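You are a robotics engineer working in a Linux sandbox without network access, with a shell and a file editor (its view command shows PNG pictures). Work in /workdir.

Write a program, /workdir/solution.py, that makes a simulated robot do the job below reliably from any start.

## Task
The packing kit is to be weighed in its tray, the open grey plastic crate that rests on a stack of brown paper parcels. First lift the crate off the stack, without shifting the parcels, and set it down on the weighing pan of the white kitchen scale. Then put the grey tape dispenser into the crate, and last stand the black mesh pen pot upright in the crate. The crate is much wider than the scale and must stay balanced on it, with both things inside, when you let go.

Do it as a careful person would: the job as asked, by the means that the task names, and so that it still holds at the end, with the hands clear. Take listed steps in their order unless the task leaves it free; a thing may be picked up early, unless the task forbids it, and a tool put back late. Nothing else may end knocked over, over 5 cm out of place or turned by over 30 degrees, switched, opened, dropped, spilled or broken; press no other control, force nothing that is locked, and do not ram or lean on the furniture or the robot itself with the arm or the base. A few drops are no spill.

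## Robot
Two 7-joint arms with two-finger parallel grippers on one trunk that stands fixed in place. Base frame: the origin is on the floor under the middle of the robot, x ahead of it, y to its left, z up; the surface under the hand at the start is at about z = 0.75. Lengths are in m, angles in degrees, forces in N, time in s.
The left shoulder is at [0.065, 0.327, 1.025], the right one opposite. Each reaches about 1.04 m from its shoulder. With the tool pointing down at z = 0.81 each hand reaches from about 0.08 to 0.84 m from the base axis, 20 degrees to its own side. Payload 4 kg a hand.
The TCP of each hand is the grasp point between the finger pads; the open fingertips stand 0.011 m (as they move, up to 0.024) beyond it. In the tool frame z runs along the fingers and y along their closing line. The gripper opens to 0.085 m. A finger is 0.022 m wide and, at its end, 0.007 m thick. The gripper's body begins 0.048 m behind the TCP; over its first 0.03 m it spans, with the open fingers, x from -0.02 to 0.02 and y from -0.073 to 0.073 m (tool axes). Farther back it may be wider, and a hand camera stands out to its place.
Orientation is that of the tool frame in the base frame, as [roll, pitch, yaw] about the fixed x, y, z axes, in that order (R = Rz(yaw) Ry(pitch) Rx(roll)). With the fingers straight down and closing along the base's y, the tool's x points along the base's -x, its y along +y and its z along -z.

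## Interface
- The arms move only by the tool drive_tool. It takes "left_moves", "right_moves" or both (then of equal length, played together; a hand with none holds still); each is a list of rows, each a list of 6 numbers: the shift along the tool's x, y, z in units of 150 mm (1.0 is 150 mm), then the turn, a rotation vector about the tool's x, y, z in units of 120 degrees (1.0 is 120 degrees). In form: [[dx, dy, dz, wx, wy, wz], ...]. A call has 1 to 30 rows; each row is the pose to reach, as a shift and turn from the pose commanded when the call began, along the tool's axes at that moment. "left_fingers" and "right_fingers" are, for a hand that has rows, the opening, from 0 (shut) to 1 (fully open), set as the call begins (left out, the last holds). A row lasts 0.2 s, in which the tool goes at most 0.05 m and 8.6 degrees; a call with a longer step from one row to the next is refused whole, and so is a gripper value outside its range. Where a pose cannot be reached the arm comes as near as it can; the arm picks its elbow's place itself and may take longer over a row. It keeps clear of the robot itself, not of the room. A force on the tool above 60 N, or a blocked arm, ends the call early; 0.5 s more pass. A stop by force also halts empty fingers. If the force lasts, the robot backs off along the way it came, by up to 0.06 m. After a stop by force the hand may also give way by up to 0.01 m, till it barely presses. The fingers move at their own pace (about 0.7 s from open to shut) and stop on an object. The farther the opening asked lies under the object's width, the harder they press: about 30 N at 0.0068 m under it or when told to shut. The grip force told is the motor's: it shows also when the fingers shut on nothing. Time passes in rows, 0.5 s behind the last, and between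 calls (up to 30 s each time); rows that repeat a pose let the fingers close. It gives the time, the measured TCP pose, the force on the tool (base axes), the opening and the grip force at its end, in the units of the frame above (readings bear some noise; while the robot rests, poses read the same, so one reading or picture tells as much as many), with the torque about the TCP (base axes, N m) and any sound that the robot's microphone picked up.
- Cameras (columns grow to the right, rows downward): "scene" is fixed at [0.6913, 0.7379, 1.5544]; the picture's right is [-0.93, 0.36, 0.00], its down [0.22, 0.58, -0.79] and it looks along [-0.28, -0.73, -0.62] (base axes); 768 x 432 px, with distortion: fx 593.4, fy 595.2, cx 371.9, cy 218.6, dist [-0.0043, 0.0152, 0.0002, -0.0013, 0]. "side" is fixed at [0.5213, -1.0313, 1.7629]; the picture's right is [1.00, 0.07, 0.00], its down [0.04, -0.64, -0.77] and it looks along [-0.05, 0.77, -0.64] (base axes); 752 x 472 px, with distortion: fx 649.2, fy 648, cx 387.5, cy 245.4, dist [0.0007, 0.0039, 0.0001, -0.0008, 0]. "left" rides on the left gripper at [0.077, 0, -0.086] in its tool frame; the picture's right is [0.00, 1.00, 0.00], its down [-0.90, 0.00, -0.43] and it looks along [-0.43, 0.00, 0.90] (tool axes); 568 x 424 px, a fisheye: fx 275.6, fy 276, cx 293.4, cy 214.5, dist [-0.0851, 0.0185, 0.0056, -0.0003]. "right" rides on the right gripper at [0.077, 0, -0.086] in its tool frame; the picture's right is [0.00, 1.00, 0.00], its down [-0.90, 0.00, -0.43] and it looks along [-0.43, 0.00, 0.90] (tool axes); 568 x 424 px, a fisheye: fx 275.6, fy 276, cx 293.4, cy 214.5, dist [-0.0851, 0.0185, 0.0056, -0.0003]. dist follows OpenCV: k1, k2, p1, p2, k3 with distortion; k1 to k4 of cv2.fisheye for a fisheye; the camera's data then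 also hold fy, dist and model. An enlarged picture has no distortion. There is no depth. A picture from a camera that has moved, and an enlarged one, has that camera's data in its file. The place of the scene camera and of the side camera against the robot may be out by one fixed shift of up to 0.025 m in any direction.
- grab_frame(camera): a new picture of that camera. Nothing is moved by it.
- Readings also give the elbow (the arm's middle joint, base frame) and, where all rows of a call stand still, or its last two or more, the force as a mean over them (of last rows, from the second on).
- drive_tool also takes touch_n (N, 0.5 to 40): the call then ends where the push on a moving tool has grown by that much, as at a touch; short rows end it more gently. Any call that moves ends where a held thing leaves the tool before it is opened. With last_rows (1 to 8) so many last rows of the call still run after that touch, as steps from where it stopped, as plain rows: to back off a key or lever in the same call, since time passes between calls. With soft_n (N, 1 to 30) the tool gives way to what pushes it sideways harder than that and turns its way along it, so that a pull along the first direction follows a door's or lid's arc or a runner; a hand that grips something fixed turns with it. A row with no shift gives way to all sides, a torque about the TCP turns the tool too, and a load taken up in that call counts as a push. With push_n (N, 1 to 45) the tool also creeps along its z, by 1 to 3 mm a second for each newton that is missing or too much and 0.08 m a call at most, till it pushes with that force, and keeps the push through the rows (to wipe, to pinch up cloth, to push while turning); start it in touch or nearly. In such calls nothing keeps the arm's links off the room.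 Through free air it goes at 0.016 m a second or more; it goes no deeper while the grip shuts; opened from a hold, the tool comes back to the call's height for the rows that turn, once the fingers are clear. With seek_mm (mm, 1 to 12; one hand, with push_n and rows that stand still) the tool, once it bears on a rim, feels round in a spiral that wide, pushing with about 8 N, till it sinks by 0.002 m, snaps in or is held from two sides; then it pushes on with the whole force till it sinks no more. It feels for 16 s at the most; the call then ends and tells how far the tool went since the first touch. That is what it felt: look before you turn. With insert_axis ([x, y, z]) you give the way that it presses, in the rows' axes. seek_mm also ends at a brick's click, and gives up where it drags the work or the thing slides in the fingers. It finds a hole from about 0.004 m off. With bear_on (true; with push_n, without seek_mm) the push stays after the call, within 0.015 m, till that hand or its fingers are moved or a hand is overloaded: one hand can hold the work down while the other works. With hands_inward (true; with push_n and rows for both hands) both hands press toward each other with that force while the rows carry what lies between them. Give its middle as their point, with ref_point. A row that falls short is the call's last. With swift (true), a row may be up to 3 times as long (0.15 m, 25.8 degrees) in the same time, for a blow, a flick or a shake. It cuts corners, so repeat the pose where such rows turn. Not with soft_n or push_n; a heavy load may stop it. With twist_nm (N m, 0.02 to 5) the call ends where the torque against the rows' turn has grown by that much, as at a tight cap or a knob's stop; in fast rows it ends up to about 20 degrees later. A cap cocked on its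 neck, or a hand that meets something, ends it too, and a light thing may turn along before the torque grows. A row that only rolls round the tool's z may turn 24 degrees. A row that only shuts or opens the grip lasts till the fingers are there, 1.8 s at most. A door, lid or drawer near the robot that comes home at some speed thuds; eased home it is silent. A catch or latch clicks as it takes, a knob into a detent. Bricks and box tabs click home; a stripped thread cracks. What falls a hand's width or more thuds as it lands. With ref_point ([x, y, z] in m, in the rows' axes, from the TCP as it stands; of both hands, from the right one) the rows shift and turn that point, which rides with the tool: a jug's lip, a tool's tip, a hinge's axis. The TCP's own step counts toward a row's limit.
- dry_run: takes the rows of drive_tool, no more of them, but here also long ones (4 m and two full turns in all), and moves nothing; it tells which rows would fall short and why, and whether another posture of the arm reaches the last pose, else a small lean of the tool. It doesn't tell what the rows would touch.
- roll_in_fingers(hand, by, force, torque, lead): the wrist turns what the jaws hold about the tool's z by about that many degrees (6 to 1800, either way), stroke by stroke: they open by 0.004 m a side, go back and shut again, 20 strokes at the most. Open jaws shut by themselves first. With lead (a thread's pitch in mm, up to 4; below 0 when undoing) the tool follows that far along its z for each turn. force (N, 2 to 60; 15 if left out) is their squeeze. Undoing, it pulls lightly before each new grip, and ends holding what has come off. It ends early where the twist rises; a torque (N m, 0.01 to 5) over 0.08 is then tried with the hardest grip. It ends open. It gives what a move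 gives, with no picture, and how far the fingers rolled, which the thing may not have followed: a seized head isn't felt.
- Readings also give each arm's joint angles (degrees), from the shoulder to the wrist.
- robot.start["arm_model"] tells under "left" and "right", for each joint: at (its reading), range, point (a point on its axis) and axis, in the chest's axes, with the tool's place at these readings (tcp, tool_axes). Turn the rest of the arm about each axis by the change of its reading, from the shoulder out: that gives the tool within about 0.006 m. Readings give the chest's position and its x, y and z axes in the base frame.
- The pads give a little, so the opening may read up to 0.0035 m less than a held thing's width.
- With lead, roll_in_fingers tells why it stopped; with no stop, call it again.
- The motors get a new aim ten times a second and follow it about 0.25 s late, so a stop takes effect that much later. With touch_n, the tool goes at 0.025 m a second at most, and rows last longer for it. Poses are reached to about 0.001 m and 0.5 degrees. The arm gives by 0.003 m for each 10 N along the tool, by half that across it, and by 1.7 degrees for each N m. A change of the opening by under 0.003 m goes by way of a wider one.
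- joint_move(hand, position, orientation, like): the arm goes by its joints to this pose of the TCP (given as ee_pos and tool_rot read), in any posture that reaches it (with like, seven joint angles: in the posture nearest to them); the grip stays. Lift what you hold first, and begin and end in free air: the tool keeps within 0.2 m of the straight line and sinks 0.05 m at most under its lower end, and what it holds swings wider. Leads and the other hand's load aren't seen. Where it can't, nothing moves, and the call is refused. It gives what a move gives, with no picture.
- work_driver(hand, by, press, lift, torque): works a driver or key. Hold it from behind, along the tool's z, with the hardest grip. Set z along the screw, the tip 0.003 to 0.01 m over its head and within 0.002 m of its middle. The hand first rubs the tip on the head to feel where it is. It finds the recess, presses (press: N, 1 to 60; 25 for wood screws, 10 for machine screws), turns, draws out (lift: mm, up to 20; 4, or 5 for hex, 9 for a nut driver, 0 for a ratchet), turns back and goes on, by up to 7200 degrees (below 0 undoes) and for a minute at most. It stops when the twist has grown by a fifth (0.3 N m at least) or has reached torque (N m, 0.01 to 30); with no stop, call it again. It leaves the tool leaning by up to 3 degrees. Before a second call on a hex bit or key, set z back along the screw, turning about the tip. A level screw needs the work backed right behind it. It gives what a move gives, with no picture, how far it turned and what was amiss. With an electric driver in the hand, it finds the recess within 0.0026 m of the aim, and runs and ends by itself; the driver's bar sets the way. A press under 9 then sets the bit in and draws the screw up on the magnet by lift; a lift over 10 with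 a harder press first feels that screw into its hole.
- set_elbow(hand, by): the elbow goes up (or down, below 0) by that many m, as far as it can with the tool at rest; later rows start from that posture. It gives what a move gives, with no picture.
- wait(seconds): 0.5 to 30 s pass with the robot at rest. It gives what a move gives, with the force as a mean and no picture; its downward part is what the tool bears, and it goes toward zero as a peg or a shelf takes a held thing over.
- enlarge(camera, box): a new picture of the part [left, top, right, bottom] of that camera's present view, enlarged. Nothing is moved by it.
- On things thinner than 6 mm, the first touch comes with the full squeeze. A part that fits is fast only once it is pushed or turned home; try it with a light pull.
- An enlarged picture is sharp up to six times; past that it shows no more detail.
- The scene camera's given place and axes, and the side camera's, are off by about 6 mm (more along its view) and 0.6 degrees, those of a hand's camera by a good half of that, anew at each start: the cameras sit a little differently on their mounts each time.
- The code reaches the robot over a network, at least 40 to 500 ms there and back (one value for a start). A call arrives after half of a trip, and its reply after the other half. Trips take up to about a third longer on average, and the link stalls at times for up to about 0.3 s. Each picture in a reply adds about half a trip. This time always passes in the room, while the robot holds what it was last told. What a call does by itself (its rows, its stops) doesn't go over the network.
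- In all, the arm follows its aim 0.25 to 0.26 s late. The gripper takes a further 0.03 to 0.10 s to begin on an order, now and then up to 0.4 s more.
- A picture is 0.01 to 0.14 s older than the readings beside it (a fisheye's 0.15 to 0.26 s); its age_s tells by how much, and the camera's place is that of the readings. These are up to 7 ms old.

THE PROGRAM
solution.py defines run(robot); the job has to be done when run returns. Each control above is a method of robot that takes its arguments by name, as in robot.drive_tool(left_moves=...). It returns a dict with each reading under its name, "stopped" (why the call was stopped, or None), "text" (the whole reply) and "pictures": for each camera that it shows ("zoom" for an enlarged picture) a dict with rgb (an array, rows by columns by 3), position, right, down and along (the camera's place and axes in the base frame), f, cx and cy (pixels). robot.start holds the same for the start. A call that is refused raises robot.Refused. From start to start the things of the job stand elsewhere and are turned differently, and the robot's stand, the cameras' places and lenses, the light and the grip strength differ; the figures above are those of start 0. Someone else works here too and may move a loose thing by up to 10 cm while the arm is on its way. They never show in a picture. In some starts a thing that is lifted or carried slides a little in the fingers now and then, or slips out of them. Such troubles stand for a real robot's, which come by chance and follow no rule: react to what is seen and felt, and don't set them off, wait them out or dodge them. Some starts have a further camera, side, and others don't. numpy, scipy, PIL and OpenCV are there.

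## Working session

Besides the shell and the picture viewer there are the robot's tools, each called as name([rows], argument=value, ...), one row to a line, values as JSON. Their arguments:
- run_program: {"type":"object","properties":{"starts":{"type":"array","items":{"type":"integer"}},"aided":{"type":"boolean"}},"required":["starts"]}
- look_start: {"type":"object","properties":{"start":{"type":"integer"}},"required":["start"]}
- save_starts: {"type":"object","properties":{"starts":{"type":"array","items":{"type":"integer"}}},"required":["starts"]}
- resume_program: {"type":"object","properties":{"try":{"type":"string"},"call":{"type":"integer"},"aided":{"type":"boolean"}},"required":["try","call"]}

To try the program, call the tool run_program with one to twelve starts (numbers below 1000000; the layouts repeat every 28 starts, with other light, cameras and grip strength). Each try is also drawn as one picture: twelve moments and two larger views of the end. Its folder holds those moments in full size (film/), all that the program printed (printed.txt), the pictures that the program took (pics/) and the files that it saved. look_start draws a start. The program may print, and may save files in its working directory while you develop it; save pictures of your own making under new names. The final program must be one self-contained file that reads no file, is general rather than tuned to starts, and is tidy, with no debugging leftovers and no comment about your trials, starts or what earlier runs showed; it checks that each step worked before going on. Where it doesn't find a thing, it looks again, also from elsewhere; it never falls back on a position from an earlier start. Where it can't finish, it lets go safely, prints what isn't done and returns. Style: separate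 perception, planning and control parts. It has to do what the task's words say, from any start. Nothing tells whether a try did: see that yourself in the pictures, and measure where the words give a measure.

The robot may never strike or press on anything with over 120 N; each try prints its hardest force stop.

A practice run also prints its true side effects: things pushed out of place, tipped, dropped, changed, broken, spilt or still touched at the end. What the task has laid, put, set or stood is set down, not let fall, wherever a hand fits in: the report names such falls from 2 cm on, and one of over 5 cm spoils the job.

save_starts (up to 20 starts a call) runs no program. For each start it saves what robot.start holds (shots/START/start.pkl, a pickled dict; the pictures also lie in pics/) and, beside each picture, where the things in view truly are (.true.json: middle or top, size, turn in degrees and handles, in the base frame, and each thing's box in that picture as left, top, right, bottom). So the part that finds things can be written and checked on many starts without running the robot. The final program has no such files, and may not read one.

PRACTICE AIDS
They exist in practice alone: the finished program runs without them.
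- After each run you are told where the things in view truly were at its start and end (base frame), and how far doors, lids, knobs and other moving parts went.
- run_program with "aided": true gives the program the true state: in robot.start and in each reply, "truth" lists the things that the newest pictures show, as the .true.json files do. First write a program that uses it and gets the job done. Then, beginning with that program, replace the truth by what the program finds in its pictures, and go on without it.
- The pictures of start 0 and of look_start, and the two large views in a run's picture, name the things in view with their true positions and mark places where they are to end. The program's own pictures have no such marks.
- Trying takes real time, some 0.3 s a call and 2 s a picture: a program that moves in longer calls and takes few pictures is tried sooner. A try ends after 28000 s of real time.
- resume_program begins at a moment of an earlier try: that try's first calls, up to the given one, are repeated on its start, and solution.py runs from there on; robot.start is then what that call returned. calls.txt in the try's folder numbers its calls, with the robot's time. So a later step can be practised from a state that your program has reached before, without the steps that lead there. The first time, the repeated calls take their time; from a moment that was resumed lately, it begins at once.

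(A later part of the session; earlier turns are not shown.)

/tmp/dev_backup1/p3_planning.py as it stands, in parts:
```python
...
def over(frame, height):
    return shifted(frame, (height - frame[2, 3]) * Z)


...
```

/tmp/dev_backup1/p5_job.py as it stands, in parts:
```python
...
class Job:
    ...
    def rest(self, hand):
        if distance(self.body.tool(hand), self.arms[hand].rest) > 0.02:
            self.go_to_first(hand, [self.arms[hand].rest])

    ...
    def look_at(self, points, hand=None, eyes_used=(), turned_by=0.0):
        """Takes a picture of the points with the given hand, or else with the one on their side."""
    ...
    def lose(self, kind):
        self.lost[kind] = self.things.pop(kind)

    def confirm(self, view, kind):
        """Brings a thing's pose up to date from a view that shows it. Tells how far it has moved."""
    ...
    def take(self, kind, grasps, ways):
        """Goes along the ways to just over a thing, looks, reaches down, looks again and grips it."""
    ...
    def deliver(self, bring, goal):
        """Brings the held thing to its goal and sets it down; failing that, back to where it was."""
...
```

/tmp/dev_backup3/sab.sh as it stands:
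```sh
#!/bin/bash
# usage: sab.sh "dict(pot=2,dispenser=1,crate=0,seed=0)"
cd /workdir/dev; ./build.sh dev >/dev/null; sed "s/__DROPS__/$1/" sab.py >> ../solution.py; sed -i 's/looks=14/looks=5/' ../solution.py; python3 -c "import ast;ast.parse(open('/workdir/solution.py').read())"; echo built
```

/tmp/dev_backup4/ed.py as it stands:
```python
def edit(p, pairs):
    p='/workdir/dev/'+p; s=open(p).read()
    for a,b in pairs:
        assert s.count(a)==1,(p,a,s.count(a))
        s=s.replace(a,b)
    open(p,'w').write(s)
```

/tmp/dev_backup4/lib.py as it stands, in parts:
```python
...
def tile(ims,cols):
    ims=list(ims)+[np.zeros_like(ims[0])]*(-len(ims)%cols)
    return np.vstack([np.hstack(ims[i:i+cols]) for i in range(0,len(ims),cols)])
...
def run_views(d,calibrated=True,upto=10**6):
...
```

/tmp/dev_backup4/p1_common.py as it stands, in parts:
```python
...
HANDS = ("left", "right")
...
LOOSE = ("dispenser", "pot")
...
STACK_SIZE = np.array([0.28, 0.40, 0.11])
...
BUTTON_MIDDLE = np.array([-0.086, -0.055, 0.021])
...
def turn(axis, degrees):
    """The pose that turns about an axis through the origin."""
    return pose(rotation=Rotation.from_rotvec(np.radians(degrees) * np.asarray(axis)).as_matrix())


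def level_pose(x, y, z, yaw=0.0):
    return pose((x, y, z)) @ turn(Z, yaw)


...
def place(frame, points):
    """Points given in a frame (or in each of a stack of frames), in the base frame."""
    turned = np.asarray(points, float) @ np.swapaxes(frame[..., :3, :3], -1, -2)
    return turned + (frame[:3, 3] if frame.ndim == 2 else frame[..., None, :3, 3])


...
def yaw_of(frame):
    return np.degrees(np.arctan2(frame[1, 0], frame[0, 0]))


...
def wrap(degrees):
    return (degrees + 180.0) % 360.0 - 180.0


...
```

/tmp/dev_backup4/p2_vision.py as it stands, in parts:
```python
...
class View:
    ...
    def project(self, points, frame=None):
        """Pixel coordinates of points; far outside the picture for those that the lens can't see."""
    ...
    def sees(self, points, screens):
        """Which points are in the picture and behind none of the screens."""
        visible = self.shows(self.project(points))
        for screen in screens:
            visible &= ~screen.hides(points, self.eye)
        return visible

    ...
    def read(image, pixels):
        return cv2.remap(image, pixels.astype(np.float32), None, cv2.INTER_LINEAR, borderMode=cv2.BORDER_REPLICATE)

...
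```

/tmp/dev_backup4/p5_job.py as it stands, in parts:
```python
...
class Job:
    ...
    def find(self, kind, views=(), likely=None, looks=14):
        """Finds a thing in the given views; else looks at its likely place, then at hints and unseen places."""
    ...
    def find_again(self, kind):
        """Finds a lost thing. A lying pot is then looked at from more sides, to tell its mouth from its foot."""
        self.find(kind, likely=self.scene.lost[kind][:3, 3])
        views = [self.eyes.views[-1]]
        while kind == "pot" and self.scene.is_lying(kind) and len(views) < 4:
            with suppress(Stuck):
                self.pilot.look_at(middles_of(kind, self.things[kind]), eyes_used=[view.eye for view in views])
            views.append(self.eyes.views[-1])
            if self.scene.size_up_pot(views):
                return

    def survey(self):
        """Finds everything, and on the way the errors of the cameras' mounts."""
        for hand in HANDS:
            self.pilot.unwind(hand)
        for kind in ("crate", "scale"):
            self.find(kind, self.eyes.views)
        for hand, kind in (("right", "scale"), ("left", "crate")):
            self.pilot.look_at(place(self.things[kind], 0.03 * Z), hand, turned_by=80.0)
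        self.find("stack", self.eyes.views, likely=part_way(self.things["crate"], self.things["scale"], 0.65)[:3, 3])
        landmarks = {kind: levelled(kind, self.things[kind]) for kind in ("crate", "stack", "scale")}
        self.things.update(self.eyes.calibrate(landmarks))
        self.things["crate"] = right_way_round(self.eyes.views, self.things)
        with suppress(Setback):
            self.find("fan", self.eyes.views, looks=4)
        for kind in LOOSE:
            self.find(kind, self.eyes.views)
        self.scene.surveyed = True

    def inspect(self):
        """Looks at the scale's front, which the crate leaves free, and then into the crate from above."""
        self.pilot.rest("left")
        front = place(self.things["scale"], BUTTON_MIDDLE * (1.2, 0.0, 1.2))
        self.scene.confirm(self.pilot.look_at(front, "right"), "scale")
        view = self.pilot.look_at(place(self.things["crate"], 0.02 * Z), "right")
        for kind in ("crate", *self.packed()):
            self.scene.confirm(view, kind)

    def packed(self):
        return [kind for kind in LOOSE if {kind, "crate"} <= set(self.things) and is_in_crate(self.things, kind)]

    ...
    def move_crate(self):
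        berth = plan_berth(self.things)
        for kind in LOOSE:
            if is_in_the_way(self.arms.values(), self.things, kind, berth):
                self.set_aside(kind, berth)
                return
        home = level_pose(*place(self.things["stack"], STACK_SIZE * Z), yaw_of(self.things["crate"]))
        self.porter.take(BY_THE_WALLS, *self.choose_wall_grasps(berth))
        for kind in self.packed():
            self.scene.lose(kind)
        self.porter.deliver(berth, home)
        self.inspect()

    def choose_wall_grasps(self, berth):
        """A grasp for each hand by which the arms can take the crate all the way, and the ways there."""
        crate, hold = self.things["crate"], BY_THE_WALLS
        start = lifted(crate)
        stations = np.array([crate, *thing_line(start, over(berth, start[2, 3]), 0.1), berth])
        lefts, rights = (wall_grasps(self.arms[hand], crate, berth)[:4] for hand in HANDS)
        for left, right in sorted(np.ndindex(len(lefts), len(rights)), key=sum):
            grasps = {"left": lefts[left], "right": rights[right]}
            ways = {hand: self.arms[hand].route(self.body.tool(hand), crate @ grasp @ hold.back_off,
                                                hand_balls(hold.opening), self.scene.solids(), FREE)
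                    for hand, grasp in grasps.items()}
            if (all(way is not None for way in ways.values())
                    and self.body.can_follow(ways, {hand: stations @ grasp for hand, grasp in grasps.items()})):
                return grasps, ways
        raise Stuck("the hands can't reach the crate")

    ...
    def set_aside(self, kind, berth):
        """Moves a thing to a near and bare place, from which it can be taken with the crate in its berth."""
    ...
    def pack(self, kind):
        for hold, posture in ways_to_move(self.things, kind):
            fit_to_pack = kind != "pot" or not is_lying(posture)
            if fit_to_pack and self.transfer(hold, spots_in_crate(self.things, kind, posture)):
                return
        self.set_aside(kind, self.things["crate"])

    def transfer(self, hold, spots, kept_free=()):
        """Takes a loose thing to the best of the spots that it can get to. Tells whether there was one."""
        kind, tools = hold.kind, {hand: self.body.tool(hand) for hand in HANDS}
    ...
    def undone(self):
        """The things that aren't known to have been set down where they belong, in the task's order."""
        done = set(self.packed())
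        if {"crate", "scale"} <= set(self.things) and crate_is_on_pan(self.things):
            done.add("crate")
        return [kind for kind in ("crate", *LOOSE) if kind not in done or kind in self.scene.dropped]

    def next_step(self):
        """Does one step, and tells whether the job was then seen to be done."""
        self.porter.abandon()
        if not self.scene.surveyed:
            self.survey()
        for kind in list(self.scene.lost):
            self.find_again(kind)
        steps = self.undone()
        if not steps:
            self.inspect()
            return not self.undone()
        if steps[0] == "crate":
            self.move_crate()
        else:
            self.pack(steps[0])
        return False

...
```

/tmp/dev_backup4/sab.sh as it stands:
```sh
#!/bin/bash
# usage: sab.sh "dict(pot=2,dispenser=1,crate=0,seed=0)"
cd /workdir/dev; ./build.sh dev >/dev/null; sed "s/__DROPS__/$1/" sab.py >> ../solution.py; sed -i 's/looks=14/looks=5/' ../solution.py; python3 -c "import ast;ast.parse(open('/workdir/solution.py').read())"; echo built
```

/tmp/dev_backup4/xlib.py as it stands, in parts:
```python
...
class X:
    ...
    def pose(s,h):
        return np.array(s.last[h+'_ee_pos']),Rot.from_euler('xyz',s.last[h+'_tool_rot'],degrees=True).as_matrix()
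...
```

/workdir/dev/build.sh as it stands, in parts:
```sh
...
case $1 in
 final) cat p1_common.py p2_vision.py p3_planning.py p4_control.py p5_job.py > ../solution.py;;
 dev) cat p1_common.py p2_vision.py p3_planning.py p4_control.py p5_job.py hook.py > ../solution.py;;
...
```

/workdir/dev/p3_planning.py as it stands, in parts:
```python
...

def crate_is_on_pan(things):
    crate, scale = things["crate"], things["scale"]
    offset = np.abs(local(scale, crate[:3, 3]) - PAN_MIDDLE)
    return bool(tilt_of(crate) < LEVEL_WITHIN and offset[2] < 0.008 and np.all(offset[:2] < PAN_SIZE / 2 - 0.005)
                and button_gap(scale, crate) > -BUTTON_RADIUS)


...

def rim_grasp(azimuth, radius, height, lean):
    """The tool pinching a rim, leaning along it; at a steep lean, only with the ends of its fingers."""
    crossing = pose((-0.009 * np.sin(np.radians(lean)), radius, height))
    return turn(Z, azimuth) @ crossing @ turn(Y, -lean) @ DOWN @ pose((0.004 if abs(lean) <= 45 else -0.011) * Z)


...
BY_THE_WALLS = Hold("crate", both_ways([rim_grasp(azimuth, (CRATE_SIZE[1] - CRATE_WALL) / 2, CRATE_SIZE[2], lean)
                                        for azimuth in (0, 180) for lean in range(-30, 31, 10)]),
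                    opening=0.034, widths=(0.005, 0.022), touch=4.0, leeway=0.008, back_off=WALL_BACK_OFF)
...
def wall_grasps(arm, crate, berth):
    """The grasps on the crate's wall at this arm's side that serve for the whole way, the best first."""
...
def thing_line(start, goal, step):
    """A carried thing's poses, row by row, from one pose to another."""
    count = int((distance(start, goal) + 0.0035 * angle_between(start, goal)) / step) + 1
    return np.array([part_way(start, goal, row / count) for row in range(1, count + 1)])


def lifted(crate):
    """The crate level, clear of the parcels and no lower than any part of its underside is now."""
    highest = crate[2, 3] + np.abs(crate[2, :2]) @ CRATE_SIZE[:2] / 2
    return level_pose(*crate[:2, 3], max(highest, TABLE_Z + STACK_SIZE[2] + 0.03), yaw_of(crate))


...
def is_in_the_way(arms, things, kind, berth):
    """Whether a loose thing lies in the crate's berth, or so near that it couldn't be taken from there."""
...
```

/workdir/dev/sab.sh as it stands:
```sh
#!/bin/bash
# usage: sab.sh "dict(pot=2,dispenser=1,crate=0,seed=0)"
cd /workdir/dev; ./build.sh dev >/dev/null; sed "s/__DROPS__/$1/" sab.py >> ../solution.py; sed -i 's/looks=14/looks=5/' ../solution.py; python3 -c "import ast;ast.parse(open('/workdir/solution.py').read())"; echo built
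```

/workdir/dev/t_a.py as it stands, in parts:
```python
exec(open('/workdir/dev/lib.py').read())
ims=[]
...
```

```bash
cd /workdir/dev; rm -rf /tmp/dev_backup5; mkdir /tmp/dev_backup5; cp p*.py /tmp/dev_backup5/
cat > /tmp/e1.py <<'EOF'
exec(open('ed.py').read())
edit('p5_job.py', [
('''    def inspect(self):
        """Looks at the scale's front, which the crate leaves free, and then into the crate from above."""
        self.pilot.rest("left")
        front = place(self.things["scale"], BUTTON_MIDDLE * (1.2, 0.0, 1.2))
        self.scene.confirm(self.pilot.look_at(front, "right"), "scale")
        view = self.pilot.look_at(place(self.things["crate"], 0.02 * Z), "right")
        for kind in ("crate", *self.packed()):
            self.scene.confirm(view, kind)
''', '''    def look_into_crate(self):
        view = self.pilot.look_at(place(self.things["crate"], 0.02 * Z))
        for kind in ("crate", *self.packed()):
            self.scene.confirm(view, kind)

    def inspect(self):
        """Looks at the scale's front, which the crate leaves free, and then into the crate from above."""
        self.pilot.rest("left")
        front = place(self.things["scale"], BUTTON_MIDDLE * (1.2, 0.0, 1.2))
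        self.scene.confirm(self.pilot.look_at(front, "right"), "scale")
        self.look_into_crate()
'''),
('''        home = level_pose(*place(self.things["stack"], STACK_SIZE * Z), yaw_of(self.things["crate"]))
        self.porter.take(BY_THE_WALLS, *self.choose_wall_grasps(berth))
        for kind in self.packed():
            self.scene.lose(kind)
        self.porter.deliver(berth, home)
        self.inspect()
''', '''        self.carry_crate(berth, home=place_on_parcels(self.things))
        self.inspect()

    def carry_crate(self, goal, home):
        """Takes the crate to a goal, or failing that to its home. What is in it then has to be found again."""
        self.porter.take(BY_THE_WALLS, *self.choose_wall_grasps(goal))
        load = {kind: np.linalg.inv(self.things["crate"]) @ self.things.pop(kind) for kind in self.packed()}
        try:
            self.porter.deliver(goal, home)
        finally:
            self.scene.lost.update({kind: self.things["crate"] @ frame for kind, frame in load.items()})
'''),
('''        for kind in LOOSE:
            if is_in_the_way(self.arms.values(), self.things, kind, berth):
                self.set_aside(kind, berth)
                return
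''', '''        for kind in LOOSE:
            if is_in_the_way(self.arms.values(), self.things, kind, berth):
                self.set_aside(kind, berth)
                return
'''),
('''    def choose_wall_grasps(self, berth):
        """A grasp for each hand by which the arms can take the crate all the way, and the ways there."""
        crate, hold = self.things["crate"], BY_THE_WALLS
        start = lifted(crate)
        stations = np.array([crate, *thing_line(start, over(berth, start[2, 3]), 0.1), berth])
        lefts, rights = (wall_grasps(self.arms[hand], crate, berth)[:4] for hand in HANDS)
''', '''    def choose_wall_grasps(self, goal):
        """A grasp for each hand by which the arms can take the crate all the way, and the ways there."""
        crate, hold = self.things["crate"], BY_THE_WALLS
        start = lifted(crate)
        stations = np.array([crate, *thing_line(start, over(goal, start[2, 3]), 0.1), goal])
        lefts, rights = (wall_grasps(self.arms[hand], crate, goal)[:4] for hand in HANDS)
'''),
('''                return
        self.set_aside(kind, self.things["crate"])

''', '''                return
        berth, on_parcels = self.things["crate"], place_on_parcels(self.things)
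        try:
            self.set_aside(kind, berth)
        except Stuck:
            if not is_in_the_way(self.arms.values(), {**self.things, "crate": on_parcels}, kind, berth):
                raise
            print(f"The {kind} is too close to the crate, which goes back onto the parcels for now.")
            self.carry_crate(on_parcels, home=berth)

'''),
('''        for kind in list(self.scene.lost):
            self.find_again(kind)
''', '''        if "crate" in self.things and self.scene.dropped.intersection(self.scene.lost):
            self.look_into_crate()    # what fell may have knocked it
        for kind in sorted(self.scene.lost, key=lambda kind: kind in LOOSE):
            self.find_again(kind)
'''),
])
edit('p3_planning.py', [
('''def rim_grasp(''', '''def place_on_parcels(things):
    """The crate's pose in the middle of the stack's top and square with it."""
    stack = things["stack"]
    half_turns = round(wrap(yaw_of(things["crate"]) - yaw_of(stack)) / 180.0)
    return stack @ pose(STACK_SIZE * Z) @ turn(Z, 180.0 * half_turns)


def rim_grasp('''),
])
EOF
python3 /tmp/e1.py; cat hook.py | head -80; cat sab.py
```

```text
# ---- development only ----
import pickle as _pickle, time as _time, traceback as _tb
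_state = {'n': 0, 't': 0.0, 'depth': 0, 'truth': {}}
def _log(*a):
    with open('log.txt', 'a') as f: print(f"[{_state['n']:3d} {_state['t']:6.1f}]" + ' ' * _state['depth'], *a, file=f)
def _fmt(x):
    if isinstance(x, np.ndarray) and x.shape == (4, 4): return f"({x[0,3]:.4f},{x[1,3]:.4f},{x[2,3]:.4f} y{yaw_of(x):.1f} t{tilt_of(x):.1f})"
    if isinstance(x, Sighting): return f"<{x.kind} {_fmt(x.frame)} {x.score:.2f}/{x.seen:.2f}>"
    if isinstance(x, View): return f"<view {x.hand} {getattr(x,'call','')}>"
    if isinstance(x, (float, np.floating)): return f"{x:.4f}"
    if isinstance(x, (str, bool, int, np.bool_)) or x is None: return str(x)
    if isinstance(x, Arm): return x.hand
    if isinstance(x, Hold): return x.kind + ('-girth' if x is BY_THE_GIRTH else '')
    return '.'
def _trace(owner, name):
    f = getattr(owner, name) if owner else globals()[name]
    def g(*a, **k):
        args = ' '.join(s for s in map(_fmt, a) if s != '.')
        quiet = name in ('track', 'recognise', 'can_follow', 'plan_berth', 'is_in_the_way', 'spot', 'confirm', 'weigh', 'is_still_there', 'right_way_round')
        if not quiet: _log(name, args)
        if name == 'calibrate': _state['cal'] = 1
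        _state['depth'] += 1; t = _time.process_time()
        try: r = f(*a, **k)
        except Exception as e:
            _state['depth'] -= 1; _log(name, args if quiet else '', 'RAISED', repr(e)); raise
        _state['depth'] -= 1; t = _time.process_time() - t
        if quiet and not (name == 'can_follow' and r) and not (name == 'track' and _state.get('cal')): _log(name, args, '->', _fmt(r), f"{t:.1f}s" if t > 1 else '')
        if name in ('survey', 'inspect'): _log('THINGS', {k: _fmt(v) for k, v in a[0].things.items()})
        if name == 'calibrate': _state['cal'] = 0; _log('MOUNTS', {h: (np.round(m[:3,3]*1000,1).tolist(), np.round(Rotation.from_matrix(m[:3,:3]).as_rotvec(degrees=True),2).tolist()) for h, m in a[0].mounts.items()})
        if name == 'look': r.call = _state['n']
        return r
    if owner: setattr(owner, name, g)
    else: globals()[name] = g
for _c, _ns in ((Job, 'find survey inspect move_crate set_aside pack transfer withdraw'), (Scene, 'spot confirm'), (Pilot, 'rest look_at'),
                (Porter, 'take grip retake_crate bring_crate bring_thing lower set_down let_go'), (Body, 'change_posture weigh')):
    for _n in _ns.split(): _trace(_c, _n)
for _n in 'track recognise plan_berth is_in_the_way is_still_there right_way_round'.split(): _trace(None, _n)
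_trace(Body, 'can_follow'); _trace(Eyes, 'calibrate'); _trace(Eyes, 'look')
class _Recorder:
    def __init__(s, robot):
        s._r = robot; s.Refused = robot.Refused; s.start = robot.start; s._f = open('record.pkl', 'wb'); s._put('start', {}, robot.start)
    def _put(s, name, args, rep):
        if isinstance(rep, dict):
            _state['t'] = rep.get('time_s', _state['t'])
            if rep.get('stopped') or 'heard' in rep['text']: _log('!', (rep.get('stopped') or '')[:90], [l for l in rep['text'].splitlines() if 'heard' in l])
            if name == 'dry_run' and 'fall short' in rep['text']: _log('!', rep['text'][:300].replace('\n', ' '))
            for t in rep.get('truth') or []:
                if t['name'] in ('delivery crate', 'tape dispenser', 'pen pot', 'kitchen scale pan'):
                    v = (t.get('centre') or t.get('top'), t.get('yaw'), t.get('tilt'))
                    if _state['truth'].get(t['name']) != v and name in ('start', 'grab_frame'): _log('   TRUE', t['name'], *v); _state['truth'][t['name']] = v
            if rep.get('pictures'):
                rep = dict(rep); rep['pictures'] = {k: dict(v, rgb=cv2.imencode('.png', v['rgb'])[1]) for k, v in rep['pictures'].items() if name in ('grab_frame', 'enlarge') or (name == 'start' and k in HANDS)}
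        _pickle.dump((name, args, rep), s._f); s._f.flush()
    def __getattr__(s, name):
        def call(**a):
            _state['n'] += 1
            try: rep = getattr(s._r, name)(**a)
            except s.Refused as e:
                s._put(name, a, 'REFUSED ' + str(e)); _log('! REFUSED', e); raise
            s._put(name, a, rep); return rep
        return call
_run = run
def run(robot):
    try: _run(_Recorder(robot))
    except Exception:
        _log(_tb.format_exc()); print(_tb.format_exc()[-700:])
# ---- development only: lets things fall on purpose, to practise the recovery ----
_DROPS = __DROPS__
Job.REPEATS_ALLOWED = 3
Job.find.__closure__  # traced
_rng = [None]
_carry = Porter.carry
def _sab_carry(self, frames, touch=None):
    import inspect as _i
    kind = self.hold.kind; callers = [f.function for f in _i.stack()[1:4]]
    if _rng[0] is None: _rng[0] = np.random.default_rng(int(abs(self.body.robot.start['right_ee_pos'][0]) * 1e4) + _DROPS.get('seed', 0))
    rng = _rng[0]
    if kind == 'crate':
        key = round(float(self.body.robot.start['right_ee_pos'][0]), 3)
        if 'y' not in _DROPS:
            share = rng.uniform(*_DROPS.get('share', (0.3, 1.0))); _DROPS['y'] = self.scene.things['stack'][1, 3] - 0.4 * share
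        due = 'bring_crate' in callers and len(frames) > 2 and frames[-1][1, 3] <= _DROPS['y']
    else: due = 'bring_thing' in callers and self.hold is not BY_THE_GIRTH and frames[:, 2, 3].max() > 0.85 and rng.random() < _DROPS.get('p', 0.45)
    if not (due and _DROPS.get(kind, 0) > 0): return _carry(self, frames, touch)
    _DROPS[kind] -= 1
    frames = np.asarray(frames); k = max(1, int(rng.uniform(0.0, 0.98) * (len(frames) - 1)))
    if kind == 'crate': k = max(1, min(int(np.argmax(frames[:, 1, 3] <= _DROPS.pop('y'))), len(frames) - 1))
    hands = list(self.grasps) if kind != 'crate' or _DROPS.get('both') else [HANDS[rng.integers(2)]]
    _carry(self, frames[:k]); _log('SABOTAGE', kind, hands, k, len(frames), _fmt(frames[k]))
    a = {f'{h}_moves': self.body._rows(h, frames[k:k + 3] @ g) for h, g in self.grasps.items()}
    a.update({f'{h}_fingers': min(1.0, (self.body.opening(h) + (0.016 if kind == 'crate' else 0.008)) / FULL_OPENING) for h in hands})
    self.body.readings = self.body.robot.drive_tool(**a)
    self.body.readings = self.body.robot.wait(seconds=1.0)
    if kind != 'crate' or not _DROPS.get('both'): self.body.set_fingers(hands, 0.0)
    self.scene.things[kind] = self.held_pose()
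    raise Slip('SABOTAGE slip %d' % _DROPS[kind])
Porter.carry = _sab_carry
```

```bash
cd /workdir/dev; sed -i "s/'find survey inspect move_crate set_aside pack transfer withdraw'/'find survey inspect look_into_crate move_crate carry_crate set_aside pack transfer withdraw'/" hook.py
./sab.sh "dict(dispenser=1,seed=5,p=0.5)"; cat brief.sh; ls ../runs | tail -3
```

```text
built
#!/bin/bash
# usage: brief.sh RUN [from [to]]  -- the main events of a run
grep -E "TRUE (pen|tape|deliv)|RAISED|set_down|take |SABOT|spot .*True|retake|heard|fall short|REFUSED|Error|is_still_there.*False" /workdir/runs/$1/log.txt | awk -v a=${2:-0} -v b=${3:-99999} '{n=substr($0,2,3)+0; if(n>=a && n<=b){ if($0~/RAISED/){k=$0; sub(/.*RAISED/,"",k); if(k==last) next; last=k} else last=""; print}}' | sed -E 's/ +/ /g; s/([0-9]\.[0-9]{3})[0-9]/\1/g; s/the commanded pose is now th//' | cut -c1-150
026_start21
026_start3
026_start5
```

run_program(starts=[3,17], aided=true)

```text
start 3: the program ran to its end; ended at 470 s after 146 calls; force stops 0; side effects: tape dispenser tipped; tape dispenser was dropped, not set down; tape dispenser was let fall 15 cm into its place; picture: runs/027_start3/film.png
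truly, at the start (base frame, m): delivery crate middle [0.46, 0.35, 0.92], turned -90.0 degrees; kitchen scale pan top [0.508, -0.05, 0.768], turned -90.0 degrees; tape dispenser middle [0.504, -0.406, 0.786], turned 90.0 degrees; crate top [0.46, 0.35, 0.872], turned -90.0 degrees; pen pot middle [0.9, 0.179, 0.799], turned -75.0 degrees; wrapped pack of box blanks middle [0.46, 0.35, 0.832], turned -90.0 degrees; kitchen scale tare button middle [0.404, -0.105, 0.769], slid to -0.0 (shut 0.0, open 0.002); kitchen scale middle [0.49, -0.05, 0.759], turned -90.0 degrees; wrapped pack of box blanks middle [0.46, 0.35, 0.777], turned -90.0 degrees; desk fan vanes middle [0.843, -0.04, 1.015], turned to -0.0 degrees (shut 0.0, open 180.0); top green box blank tuck flap middle [0.648, 0.413, 0.758], turned to -0.1 degrees (shut 90.0, open 0.0); green box blank tuck flap middle [0.645, 0.419, 0.754], turned to 0.0 degrees (shut 90.0, open 0.0); order card middle [0.6, -0.3, 0.75], turned -88.0 degrees; top green box blank left dust flap middle [0.72, 0.325, 0.758], turned to 0.0 degrees (shut 90.0, open 0.0); top green box blank lid middle [0.718, 0.414, 0.758], turned to 0.0 degrees (shut 90.0, open 0.0)
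truly, at the end (base frame, m): delivery crate middle [0.556, -0.03, 0.828], turned -90.0 degrees; kitchen scale pan top [0.508, -0.05, 0.768], turned -90.0 degrees; tape dispenser middle [0.414, -0.266, 0.794], turned 145.0 degrees; crate top [0.556, -0.03, 0.78], turned -90.0 degrees; pen pot middle [0.9, 0.179, 0.799], turned -75.0 degrees; wrapped pack of box blanks middle [0.46, 0.35, 0.832], turned -90.0 degrees; wrapped pack of box blanks middle [0.46, 0.35, 0.777], turned -90.0 degrees
truly, parts that move: kitchen scale tare button slides from 0 (shut) to 2 (open) mm: -0 at the start, -0 to -0 on the way, -0 at the end; desk fan vanes turns from 0 (shut) to 180 (open) degrees: -0 at the start, -0 to -0 on the way, -0 at the end; top green box blank tuck flap turns from 90 (shut) to 0 (open) degrees: -0.1 at the start, -0.1 to -0.1 on the way, -0.1 at the end; green box blank tuck flap turns from 90 (shut) to 0 (open) degrees: 0 at the start, 0 to 0 on the way, 0 at the end; top green box blank left dust flap turns from 90 (shut) to 0 (open) degrees: 0 at the start, 0 to 0 on the way, 0 at the end; top green box blank lid turns from 90 (shut) to 0 (open) degrees: 0 at the start, 0 to 0 on the way, 0 at the end; green box blank right dust flap turns from 90 (shut) to 0 (open) degrees: -0 at the start, -0 to -0 on the way, -0 at the end; top green box blank right dust flap turns from 90 (shut) to 0 (open) degrees: -0 at the start, -0 to -0 on the way, -0 at the end
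Setback: SABOTAGE slip 0.
Setback: the crate has moved.
Setback: the dispenser is nowhere to be seen.
Setback: the dispenser is nowhere to be seen.
Setback: the dispenser is nowhere to be seen.
Setback: the dispenser is nowhere to be seen.
Not done: the tape dispenser isn't seen to be set down in the crate; the pen pot isn't seen to be stood upright in the crate.

start 17: the program ran to its end; ended at 564 s after 216 calls; force stops 0; side effects: none; picture: runs/027_start17/film.png
truly, at the start (base frame, m): delivery crate middle [0.46, 0.3, 0.92], turned -90.0 degrees; kitchen scale pan top [0.508, -0.1, 0.768], turned -90.0 degrees; tape dispenser middle [0.453, -0.451, 0.786], turned 178.0 degrees; crate top [0.46, 0.3, 0.872], turned -90.0 degrees; pen pot middle [0.882, 0.148, 0.799], turned -59.0 degrees; wrapped pack of box blanks middle [0.46, 0.3, 0.832], turned -90.0 degrees; wrapped pack of box blanks middle [0.46, 0.3, 0.777], turned -90.0 degrees; kitchen scale tare button middle [0.404, -0.155, 0.769], slid to -0.0 (shut 0.0, open 0.002); kitchen scale middle [0.49, -0.1, 0.759], turned -90.0 degrees; top green box blank tuck flap middle [0.648, 0.363, 0.758], turned to -0.1 degrees (shut 90.0, open 0.0); green box blank tuck flap middle [0.645, 0.369, 0.754], turned to 0.0 degrees (shut 90.0, open 0.0)
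truly, at the end (base frame, m): delivery crate middle [0.563, -0.101, 0.828], turned -80.0 degrees; kitchen scale pan top [0.508, -0.1, 0.768], turned -90.0 degrees; tape dispenser middle [0.524, -0.14, 0.816], turned 90.0 degrees; crate top [0.563, -0.101, 0.78], turned -80.0 degrees; pen pot middle [0.593, -0.008, 0.829], turned -27.0 degrees; wrapped pack of box blanks middle [0.46, 0.3, 0.832], turned -90.0 degrees
truly, parts that move: kitchen scale tare button slides from 0 (shut) to 2 (open) mm: -0 at the start, -0 to -0 on the way, -0 at the end; top green box blank tuck flap turns from 90 (shut) to 0 (open) degrees: -0.1 at the start, -0.1 to -0.1 on the way, -0.1 at the end; green box blank tuck flap turns from 90 (shut) to 0 (open) degrees: 0 at the start, 0 to 0 on the way, 0 at the end; desk fan vanes turns from 0 (shut) to 180 (open) degrees: -0 at the start, -0 to -0 on the way, -0 at the end; desk fan speed dial turns from 0 (shut) to 120 (open) degrees: 0 at the start, 0 to 0 on the way, 0 at the end; green box blank tuck flap turns from 90 (shut) to 0 (open) degrees: 0 at the start, 0 to 0 on the way, 0 at the end; green box blank tuck flap turns from 90 (shut) to 0 (open) degrees: 0 at the start, 0 to 0 on the way, 0 at the end; top green box blank right dust flap turns from 90 (shut) to 0 (open) degrees: -0 at the start, -0 to -0 on the way, -0 at the end
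Setback: the dispenser isn't seen where it was.
The dispenser is set aside first.
The dispenser is too close to the crate, which goes back onto the parcels for now.
The dispenser is set aside first.
Setback: SABOTAGE slip 0.
Done: the kit stands in its crate on the scale.
```

```bash
cd /workdir/dev; ./brief.sh 027_start3 40 | head -30; echo; ./brief.sh 027_start17 40 | head -40; cat lib.py | head -60
```

```text
[ 40 118.8] take dispenser
[ 46 138.2] set_down (0.519,-0.084,0.780 y90.0 t0.0)
[ 48 144.2] SABOTAGE dispenser ['right'] 8 10 (0.509,-0.281,0.915 y89.7 t0.0)
[ 51 149.4] bring_thing RAISED Slip('SABOTAGE slip 0')
[ 57 159.9] TRUE delivery crate [0.556, -0.03, 0.828] -90.0 0
[ 57 159.9] TRUE tape dispenser [0.414, -0.266, 0.794] 145.0 55
[ 57 159.9] confirm <view right 57> crate RAISED Setback('the crate has moved')
[ 78 222.3] find RAISED Setback('the dispenser is nowhere to be seen')

[ 41 106.0] take dispenser
[ 44 120.0] TRUE tape dispenser [0.419, -0.361, 0.786] 168.0 0
[ 44 120.0] confirm <view right 44> dispenser RAISED Setback("the dispenser isn't seen where it was")
[ 47 124.5] spot dispenser -> True 4.1s
[ 63 177.9] set_aside RAISED Stuck('there is no way to set the dispenser aside')
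[ 64 177.9] take crate
[ 72 201.9] set_down (0.458,0.298,0.860 y0.7 t0.0)
[ 74 208.1] TRUE delivery crate [0.563, -0.1, 0.95] -80.0 0
[ 76 211.7] TRUE delivery crate [0.51, 0.098, 0.95] -85.0 1
[ 78 215.3] TRUE delivery crate [0.459, 0.3, 0.95] -89.0 0
[ 93 245.3] TRUE delivery crate [0.46, 0.299, 0.92] -90.0 0
[ 94 245.3] take dispenser
[100 267.9] set_down (0.355,-0.300,0.750 y90.0 t0.0)
[110 292.2] TRUE tape dispenser [0.356, -0.301, 0.786] 90.0 0
[111 292.2] take crate
[119 312.8] set_down (0.563,-0.101,0.768 y10.0 t0.0)
[121 315.4] TRUE delivery crate [0.46, 0.3, 0.949] -90.0 0
[123 319.5] TRUE delivery crate [0.513, 0.099, 0.951] -85.0 0
[125 323.2] TRUE delivery crate [0.564, -0.1, 0.952] -80.0 0
[141 357.6] TRUE delivery crate [0.563, -0.101, 0.828] -80.0 0
[145 362.2] take dispenser
[151 384.2] set_down (0.524,-0.139,0.780 y90.0 t0.0)
[153 389.6] SABOTAGE dispenser ['right'] 4 9 (0.357,-0.299,0.915 y89.7 t0.0)
[154 390.9] ! ['heard: thud']
[156 395.1] bring_thing RAISED Slip('SABOTAGE slip 0')
[162 406.0] TRUE tape dispenser [0.361, -0.301, 0.786] 89.0 0
[165 411.2] spot dispenser -> True 7.9s
[166 411.2] take dispenser
[172 437.6] set_down (0.524,-0.139,0.780 y90.0 t0.0)
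[185 472.5] TRUE tape dispenser [0.524, -0.14, 0.816] 90.0 0
[188 485.0] take pot
[195 503.3] set_down (0.592,-0.005,0.780 y30.0 t0.0)
[204 533.0] TRUE pen pot [0.593, -0.008, 0.829] -27.0 0
import sys,pickle,json,glob,time
exec(''.join(open(f'/workdir/dev/{n}.py').read() for n in ('p1_common','p2_vision','p3_planning','p4_control','p5_job','rec')))
def truth(i):
    T={}
    for j in (i%28,i%28+28):
      for f in glob.glob(f'/workdir/shots/{j}/pics/*.true.json'):
        for t in json.load(open(f))['things']: T.setdefault(t['name'],t)
    pan=T['kitchen scale pan']['top']; c=T['delivery crate']['centre']
    return {'crate':level_pose(c[0],c[1],0.86),'stack':level_pose(c[0],c[1],0.75),'scale':level_pose(pan[0]-0.018,pan[1],0.75),
      'dispenser':level_pose(*T['tape dispenser']['centre'][:2],0.75,T['tape dispenser']['yaw']),'pot':level_pose(*T['pen pot']['centre'][:2],0.75),'fan':level_pose(pan[0]+0.367,pan[1]+0.01,0.75)}
def tool_of(s,h): return pose(s[h+'_ee_pos'],Rotation.from_euler('xyz',s[h+'_tool_rot'],degrees=True).as_matrix())
def start_view(s,c): return View(c,s['pictures'][c],tool_of(s,c),s[c+'_width'])
def draw(view,sights,k=1,mask=False):
    im=cv2.resize(view.picture['rgb'][...,::-1].copy(),None,fx=k,fy=k,interpolation=cv2.INTER_CUBIC)
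    if mask:
        m=cv2.resize(view.usable,None,fx=k,fy=k,interpolation=cv2.INTER_NEAREST); im[m==0,2]=np.minimum(255,im[m==0,2].astype(int)+70)
    for s in sights:
        m=s and s.matches
        if m is None or m.view is not view: continue
        e=m.errors(s.frame); px=view.project(place(s.frame,m.points)); tol=1.3*max(1,0.0008*276/distance(view.frame,s.frame))
        for p,w,er in zip(px,m.weights,e):
            cv2.circle(im,tuple(np.round((p+0.5)*k-0.5).astype(int)),1,(0,255,0) if w>0.5 and abs(er)<tol else (255,0,255),-1)
    return im
def views_of(d,upto=10**6):
    V=[]; last=None
    for n,(name,a,rep) in enumerate(records(d,upto)):
        if not isinstance(rep,dict): continue
        if 'left_ee_pos' in rep: last=rep
        if name in('start','grab_frame'):
            for h,p in rep['pictures'].items():
                v=View(h,p,tool_of(last,h),last[h+'_width']); v.call=n; v.truth={t['name']:t for t in rep.get('truth') or []}; V.append(v)
    return V
def tile(ims,cols):
    ims=list(ims)+[np.zeros_like(ims[0])]*(-len(ims)%cols)
    return np.vstack([np.hstack(ims[i:i+cols]) for i in range(0,len(ims),cols)])
def err(f,t): d=(f-t)[:3,3]*1000; return f"{d[0]:.0f},{d[1]:.0f},{wrap(yaw_of(f)-yaw_of(t)):.0f}"

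import re
def true_frames(t):
    out={}
    if 'delivery crate' in t: c=t['delivery crate']; out['crate']=level_pose(*c['centre'][:2],c['centre'][2]-0.06,c['yaw']+90)
    if 'kitchen scale pan' in t: p=t['kitchen scale pan']['top']; out['scale']=level_pose(p[0]-0.018,p[1],0.75)
    if 'tape dispenser' in t and not t['tape dispenser']['tilt']: c=t['tape dispenser']; out['dispenser']=level_pose(*c['centre'][:2],c['centre'][2]-0.036,c['yaw'])
    if 'pen pot' in t and not t['pen pot']['tilt']: c=t['pen pot']; out['pot']=level_pose(*c['centre'][:2],c['centre'][2]-0.049)
    return out
def run_views(d,calibrated=True,upto=10**6):
    d='/workdir/runs/'+d; V=views_of(d,upto)
    line=[l for l in open(d+'/log.txt') if 'MOUNTS' in l][0]; M=eval(line[line.index('{'):])
    known={}
    for v in V:
        t,r=M[v.hand]; v.mount=pose(np.array(t)/1000,Rotation.from_rotvec(r,degrees=True).as_matrix())
        if calibrated: v.frame=v.stated@v.mount; v.doubt=np.zeros(6)
        v.true=true_frames(v.truth); known.update(v.true); v.known=dict(known)
    return V
def overlay(view,kind,frame,k=2,screens=(),which='fitted'):
    im=cv2.resize(view.picture['rgb'][...,::-1].copy(),None,fx=k,fy=k,interpolation=cv2.INTER_CUBIC)
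    im=(255*(im/255.)**0.7).astype(np.uint8)
    sh=SHAPES[kind]; vis=sh.visible(view,frame,list(screens))&getattr(sh,which)
    for p in view.project(place(frame,sh.silhouette(local(frame,view.eye))[0][vis])): cv2.circle(im,tuple(np.round((p+0.5)*k-0.5).astype(int)),1,(0,0,255),-1)
    return im
```

View /workdir/runs/027_start3/film.png

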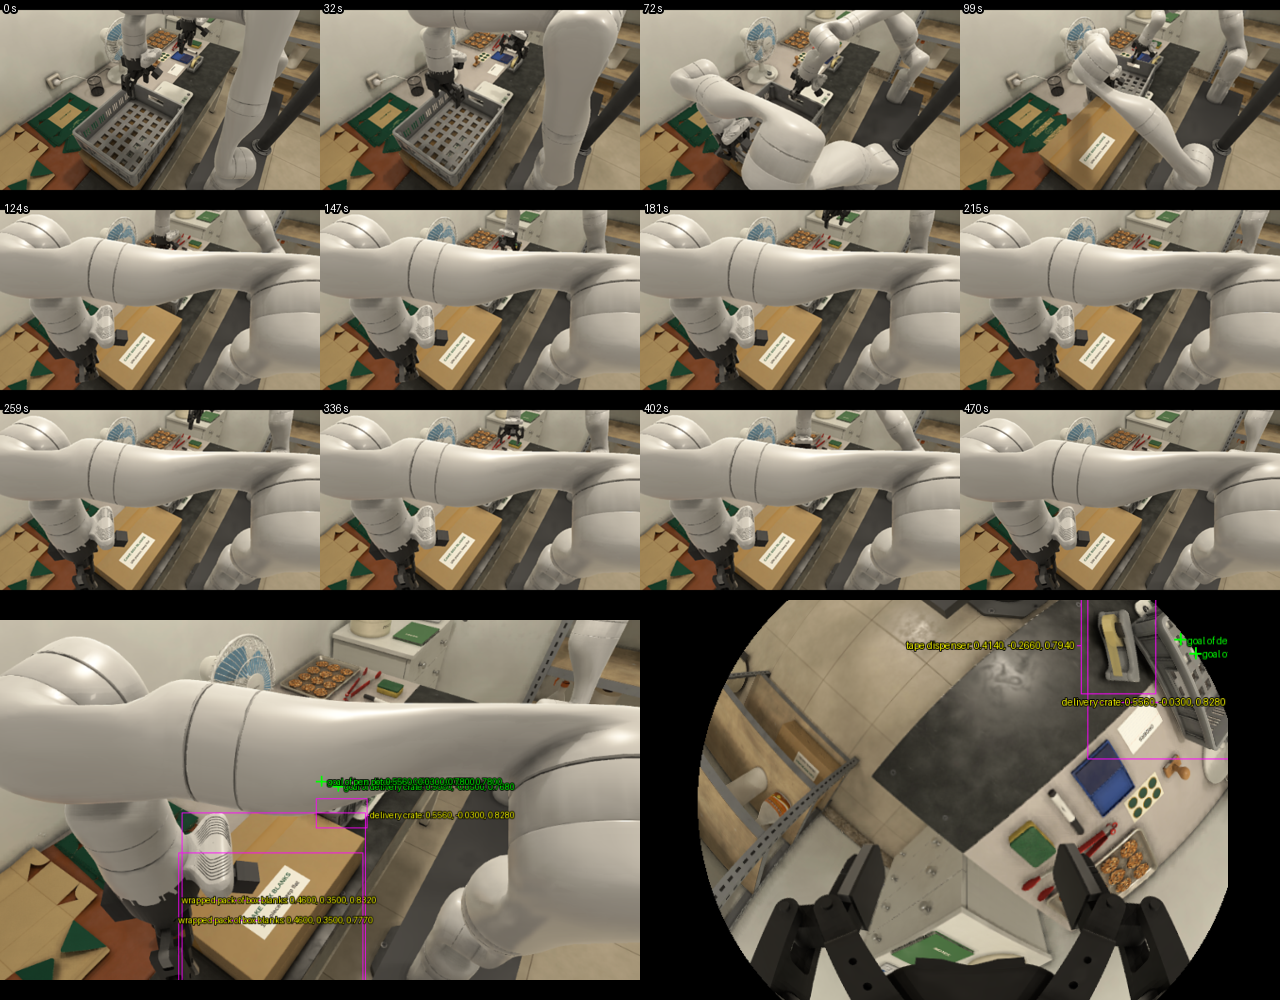

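```bash
cd /workdir/dev; sed -n 60,90p lib.py; cat > /tmp/v1.py <<'EOF'
exec(open('/workdir/dev/lib.py').read())
V=[v for v in run_views('027_start3') if v.call>=57]
p=np.array([0.414,-0.266,0.794])
V=[v for v in V if v.sees(p[None],[])[0]]
V=sorted(V,key=lambda v:np.linalg.norm(v.eye-p))
ims=[]
for v in V[:12:2]:
    c=v.project(p[None])[0].astype(int); im=v.picture['rgb'][...,::-1]; im=cv2.copyMakeBorder(im,100,100,100,100,0)
    t=cv2.resize(im[c[1]+20:c[1]+180,c[0]+20:c[0]+180],None,fx=2.2,fy=2.2,interpolation=cv2.INTER_CUBIC); t=(255*(t/255.)**0.7).astype(np.uint8)
    cv2.putText(t,str(v.call),(5,15),0,0.5,(0,255,255)); ims.append(t); print(v.call,np.round(v.eye,2))
cv2.imwrite('/tmp/v1.png',tile(ims,3))
EOF
python3 /tmp/v1.py
```

```text
    return im

def crop(view,kind,frame,size=300,dots=True,screens=(),which='fitted',span=0.11):
    """A rectified close view, centred on the thing."""
    mid=place(frame,[(0,0,0.04)])[0]; z=unit(mid-view.eye); x=unit(np.cross(view.frame[:3,1],z)); y=np.cross(z,x)
    t=np.linspace(-span,span,size); P=mid+t[None,:,None]*x+t[:,None,None]*y
    im=cv2.remap(view.picture['rgb'][...,::-1].copy(),view.project(P).astype(np.float32),None,cv2.INTER_CUBIC)
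    im=(255*(im/255.)**0.7).astype(np.uint8)
    if dots:
        sh=shape_of(kind,frame); vis=sh.visible(view,frame,list(screens))&getattr(sh,which)
        pts=sh.silhouette(local(frame,view.eye))[0]
        d=place(frame,pts[vis])-view.eye; D=np.linalg.norm(mid-view.eye); uv=np.stack([d@x,d@y],1)/(d@z)[:,None]*D
        for p in (uv+span)/(2*span)*(size-1): cv2.circle(im,tuple(np.round(p).astype(int)),1,(0,0,255),-1)
    return im
RUNS=[p.split('/')[-2] for p in sorted(glob.glob('/workdir/runs/*/log.txt')) if 'TRUE' in open(p).read()]

def samples(kind,far=0.5,runs=None,per=9):
    """(view, true pose, screens) with the thing well in view."""
    out=[]
    for d in runs or RUNS:
        seen=[]; n=0
        for v in run_views(d):
            f=v.true.get(kind)
            if f is None or distance(v.frame,f)>far: continue
            if kind=='crate' and (v.truth['delivery crate']['tilt'] or min(abs(f[2,3]-0.86),abs(f[2,3]-0.768))>0.002): continue
            scr=obstacles(v.known,without=(kind,))
            if v.sees(place(f,SHAPES[kind].points),scr).mean()<(0.35 if kind=='crate' else 0.6): continue
            rel=local(f,v.eye)
            if any(np.linalg.norm(rel-r)<0.03 and distance(f,g)<0.03 for r,g in seen): continue
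            seen.append((rel,f)); v.run=d; del v.soft; out.append((v,f,scr)); n+=1
            if n>=per: break
86 [ 0.48 -0.2   1.09]
130 [ 0.48 -0.2   1.09]
111 [ 0.42 -0.25  1.21]
89 [ 0.42 -0.25  1.21]
127 [0.52 0.03 1.08]
83 [0.52 0.03 1.08]
```

View /tmp/v1.png

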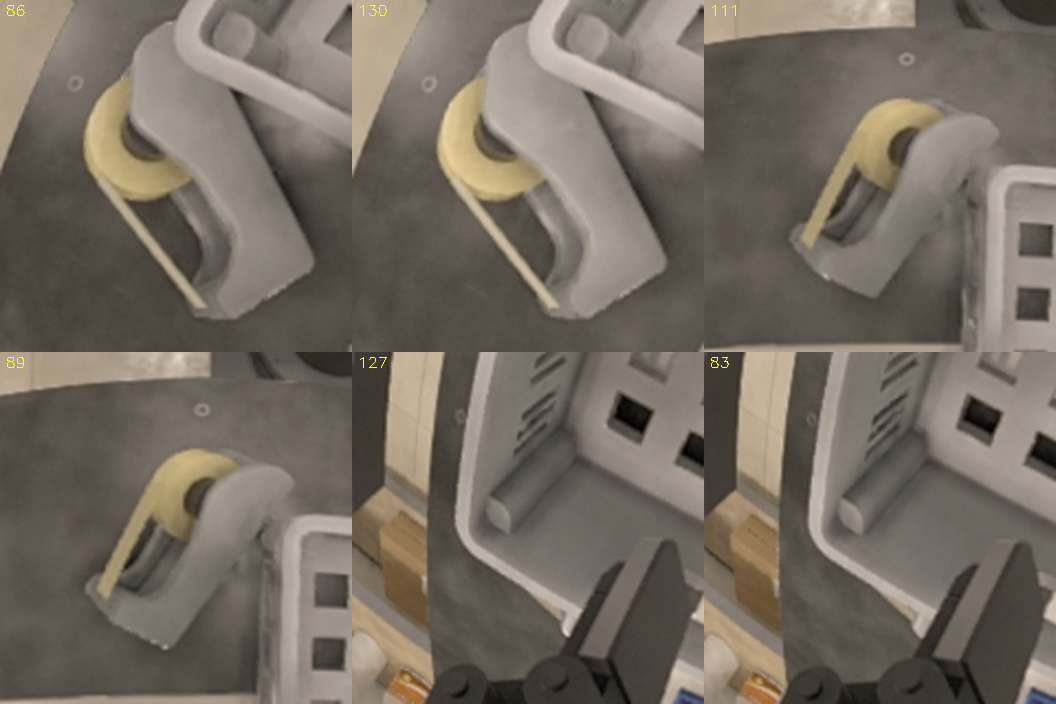

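```bash
cd /workdir/dev; cat > /tmp/e2.py <<'EOF'
exec(open('ed.py').read())
edit('p5_job.py', [
('''        self.find(kind, likely=self.scene.lost[kind][:3, 3])
        views = [self.eyes.views[-1]]
''', '''        try:
            self.find(kind, likely=self.scene.lost[kind][:3, 3])
        except Setback:
            if kind in LOOSE and kind in self.scene.dropped and crate_is_on_pan(self.things):
                self.lift_crate_away(f"the {kind} may be leaning on it")
            raise
        views = [self.eyes.views[-1]]
'''),
('''    def carry_crate(self, goal, home):''', '''    def lift_crate_away(self, reason):
        print(f"The crate goes back onto the parcels for now: {reason}.")
        self.carry_crate(place_on_parcels(self.things), home=self.things["crate"])

    def carry_crate(self, goal, home):'''),
('''        berth, on_parcels = self.things["crate"], place_on_parcels(self.things)
        try:
            self.set_aside(kind, berth)
        except Stuck:
            if not is_in_the_way(self.arms.values(), {**self.things, "crate": on_parcels}, kind, berth):
                raise
            print(f"The {kind} is too close to the crate, which goes back onto the parcels for now.")
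            self.carry_crate(on_parcels, home=berth)
''', '''        berth = self.things["crate"]
        try:
            self.set_aside(kind, berth)
        except Stuck:
            before = {**self.things, "crate": place_on_parcels(self.things)}
            if not is_in_the_way(self.arms.values(), before, kind, berth):
                raise
            self.lift_crate_away(f"the {kind} is too close to it")
'''),
('''        if {"crate", "scale"} <= set(self.things) and crate_is_on_pan(self.things):
''', '''        if crate_is_on_pan(self.things):
'''),
])
edit('p3_planning.py', [
('''def crate_is_on_pan(things):
    crate, scale''', '''def crate_is_on_pan(things):
    if "crate" not in things or "scale" not in things:
        return False
    crate, scale'''),
])
EOF
python3 /tmp/e2.py
cd /workdir/runs; for d in */; do f=$d/log.txt; [ -f $f ] || continue; awk -v d=$d '/ take /{k=$0; sub(/.*take /,"",k)} /SABOTAGE/{s=1} /left the tool|lost their hold/{ if($0!~/RAISED/ || $0~/lost their/) {if(last!=k) print d,k; last=k}}' $f; done | awk '{print}' | column -c 160; ls -d */ | wc -l
```

```text
89bash: column: command not found
```

```bash
cd /workdir/runs; for d in */; do f=$d/log.txt; [ -f $f ] || continue; awk -v d=$d '/ take /{k=$0; sub(/.*take /,"",k)} /SABOTAGE/{s=1} /left the tool|lost their hold/{ if($0!~/RAISED/ || $0~/lost their/) {if(last!=k) printf "%s:%s  ", d,k; last=k}}' $f; done | sed 's/_start/-/g; s/\///g'; echo; ls -d */log.txt | wc -l; cd /workdir/dev;  ./sab.sh "dict(dispenser=1,seed=5,p=0.5)"
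```

```text
009-14:dispenser  009-21:crate  012-25:pot  012-9:dispenser  012-9:pot  013-9:pot  013-9:dispenser  013-9:pot  014-10:dispenser  014-6:dispenser  015-10:pot  015-6:crate  015-6:dispenser  017-20:dispenser  019-25:dispenser  023-25:pot  023-9:pot  026-21:dispenser  
71
built
```

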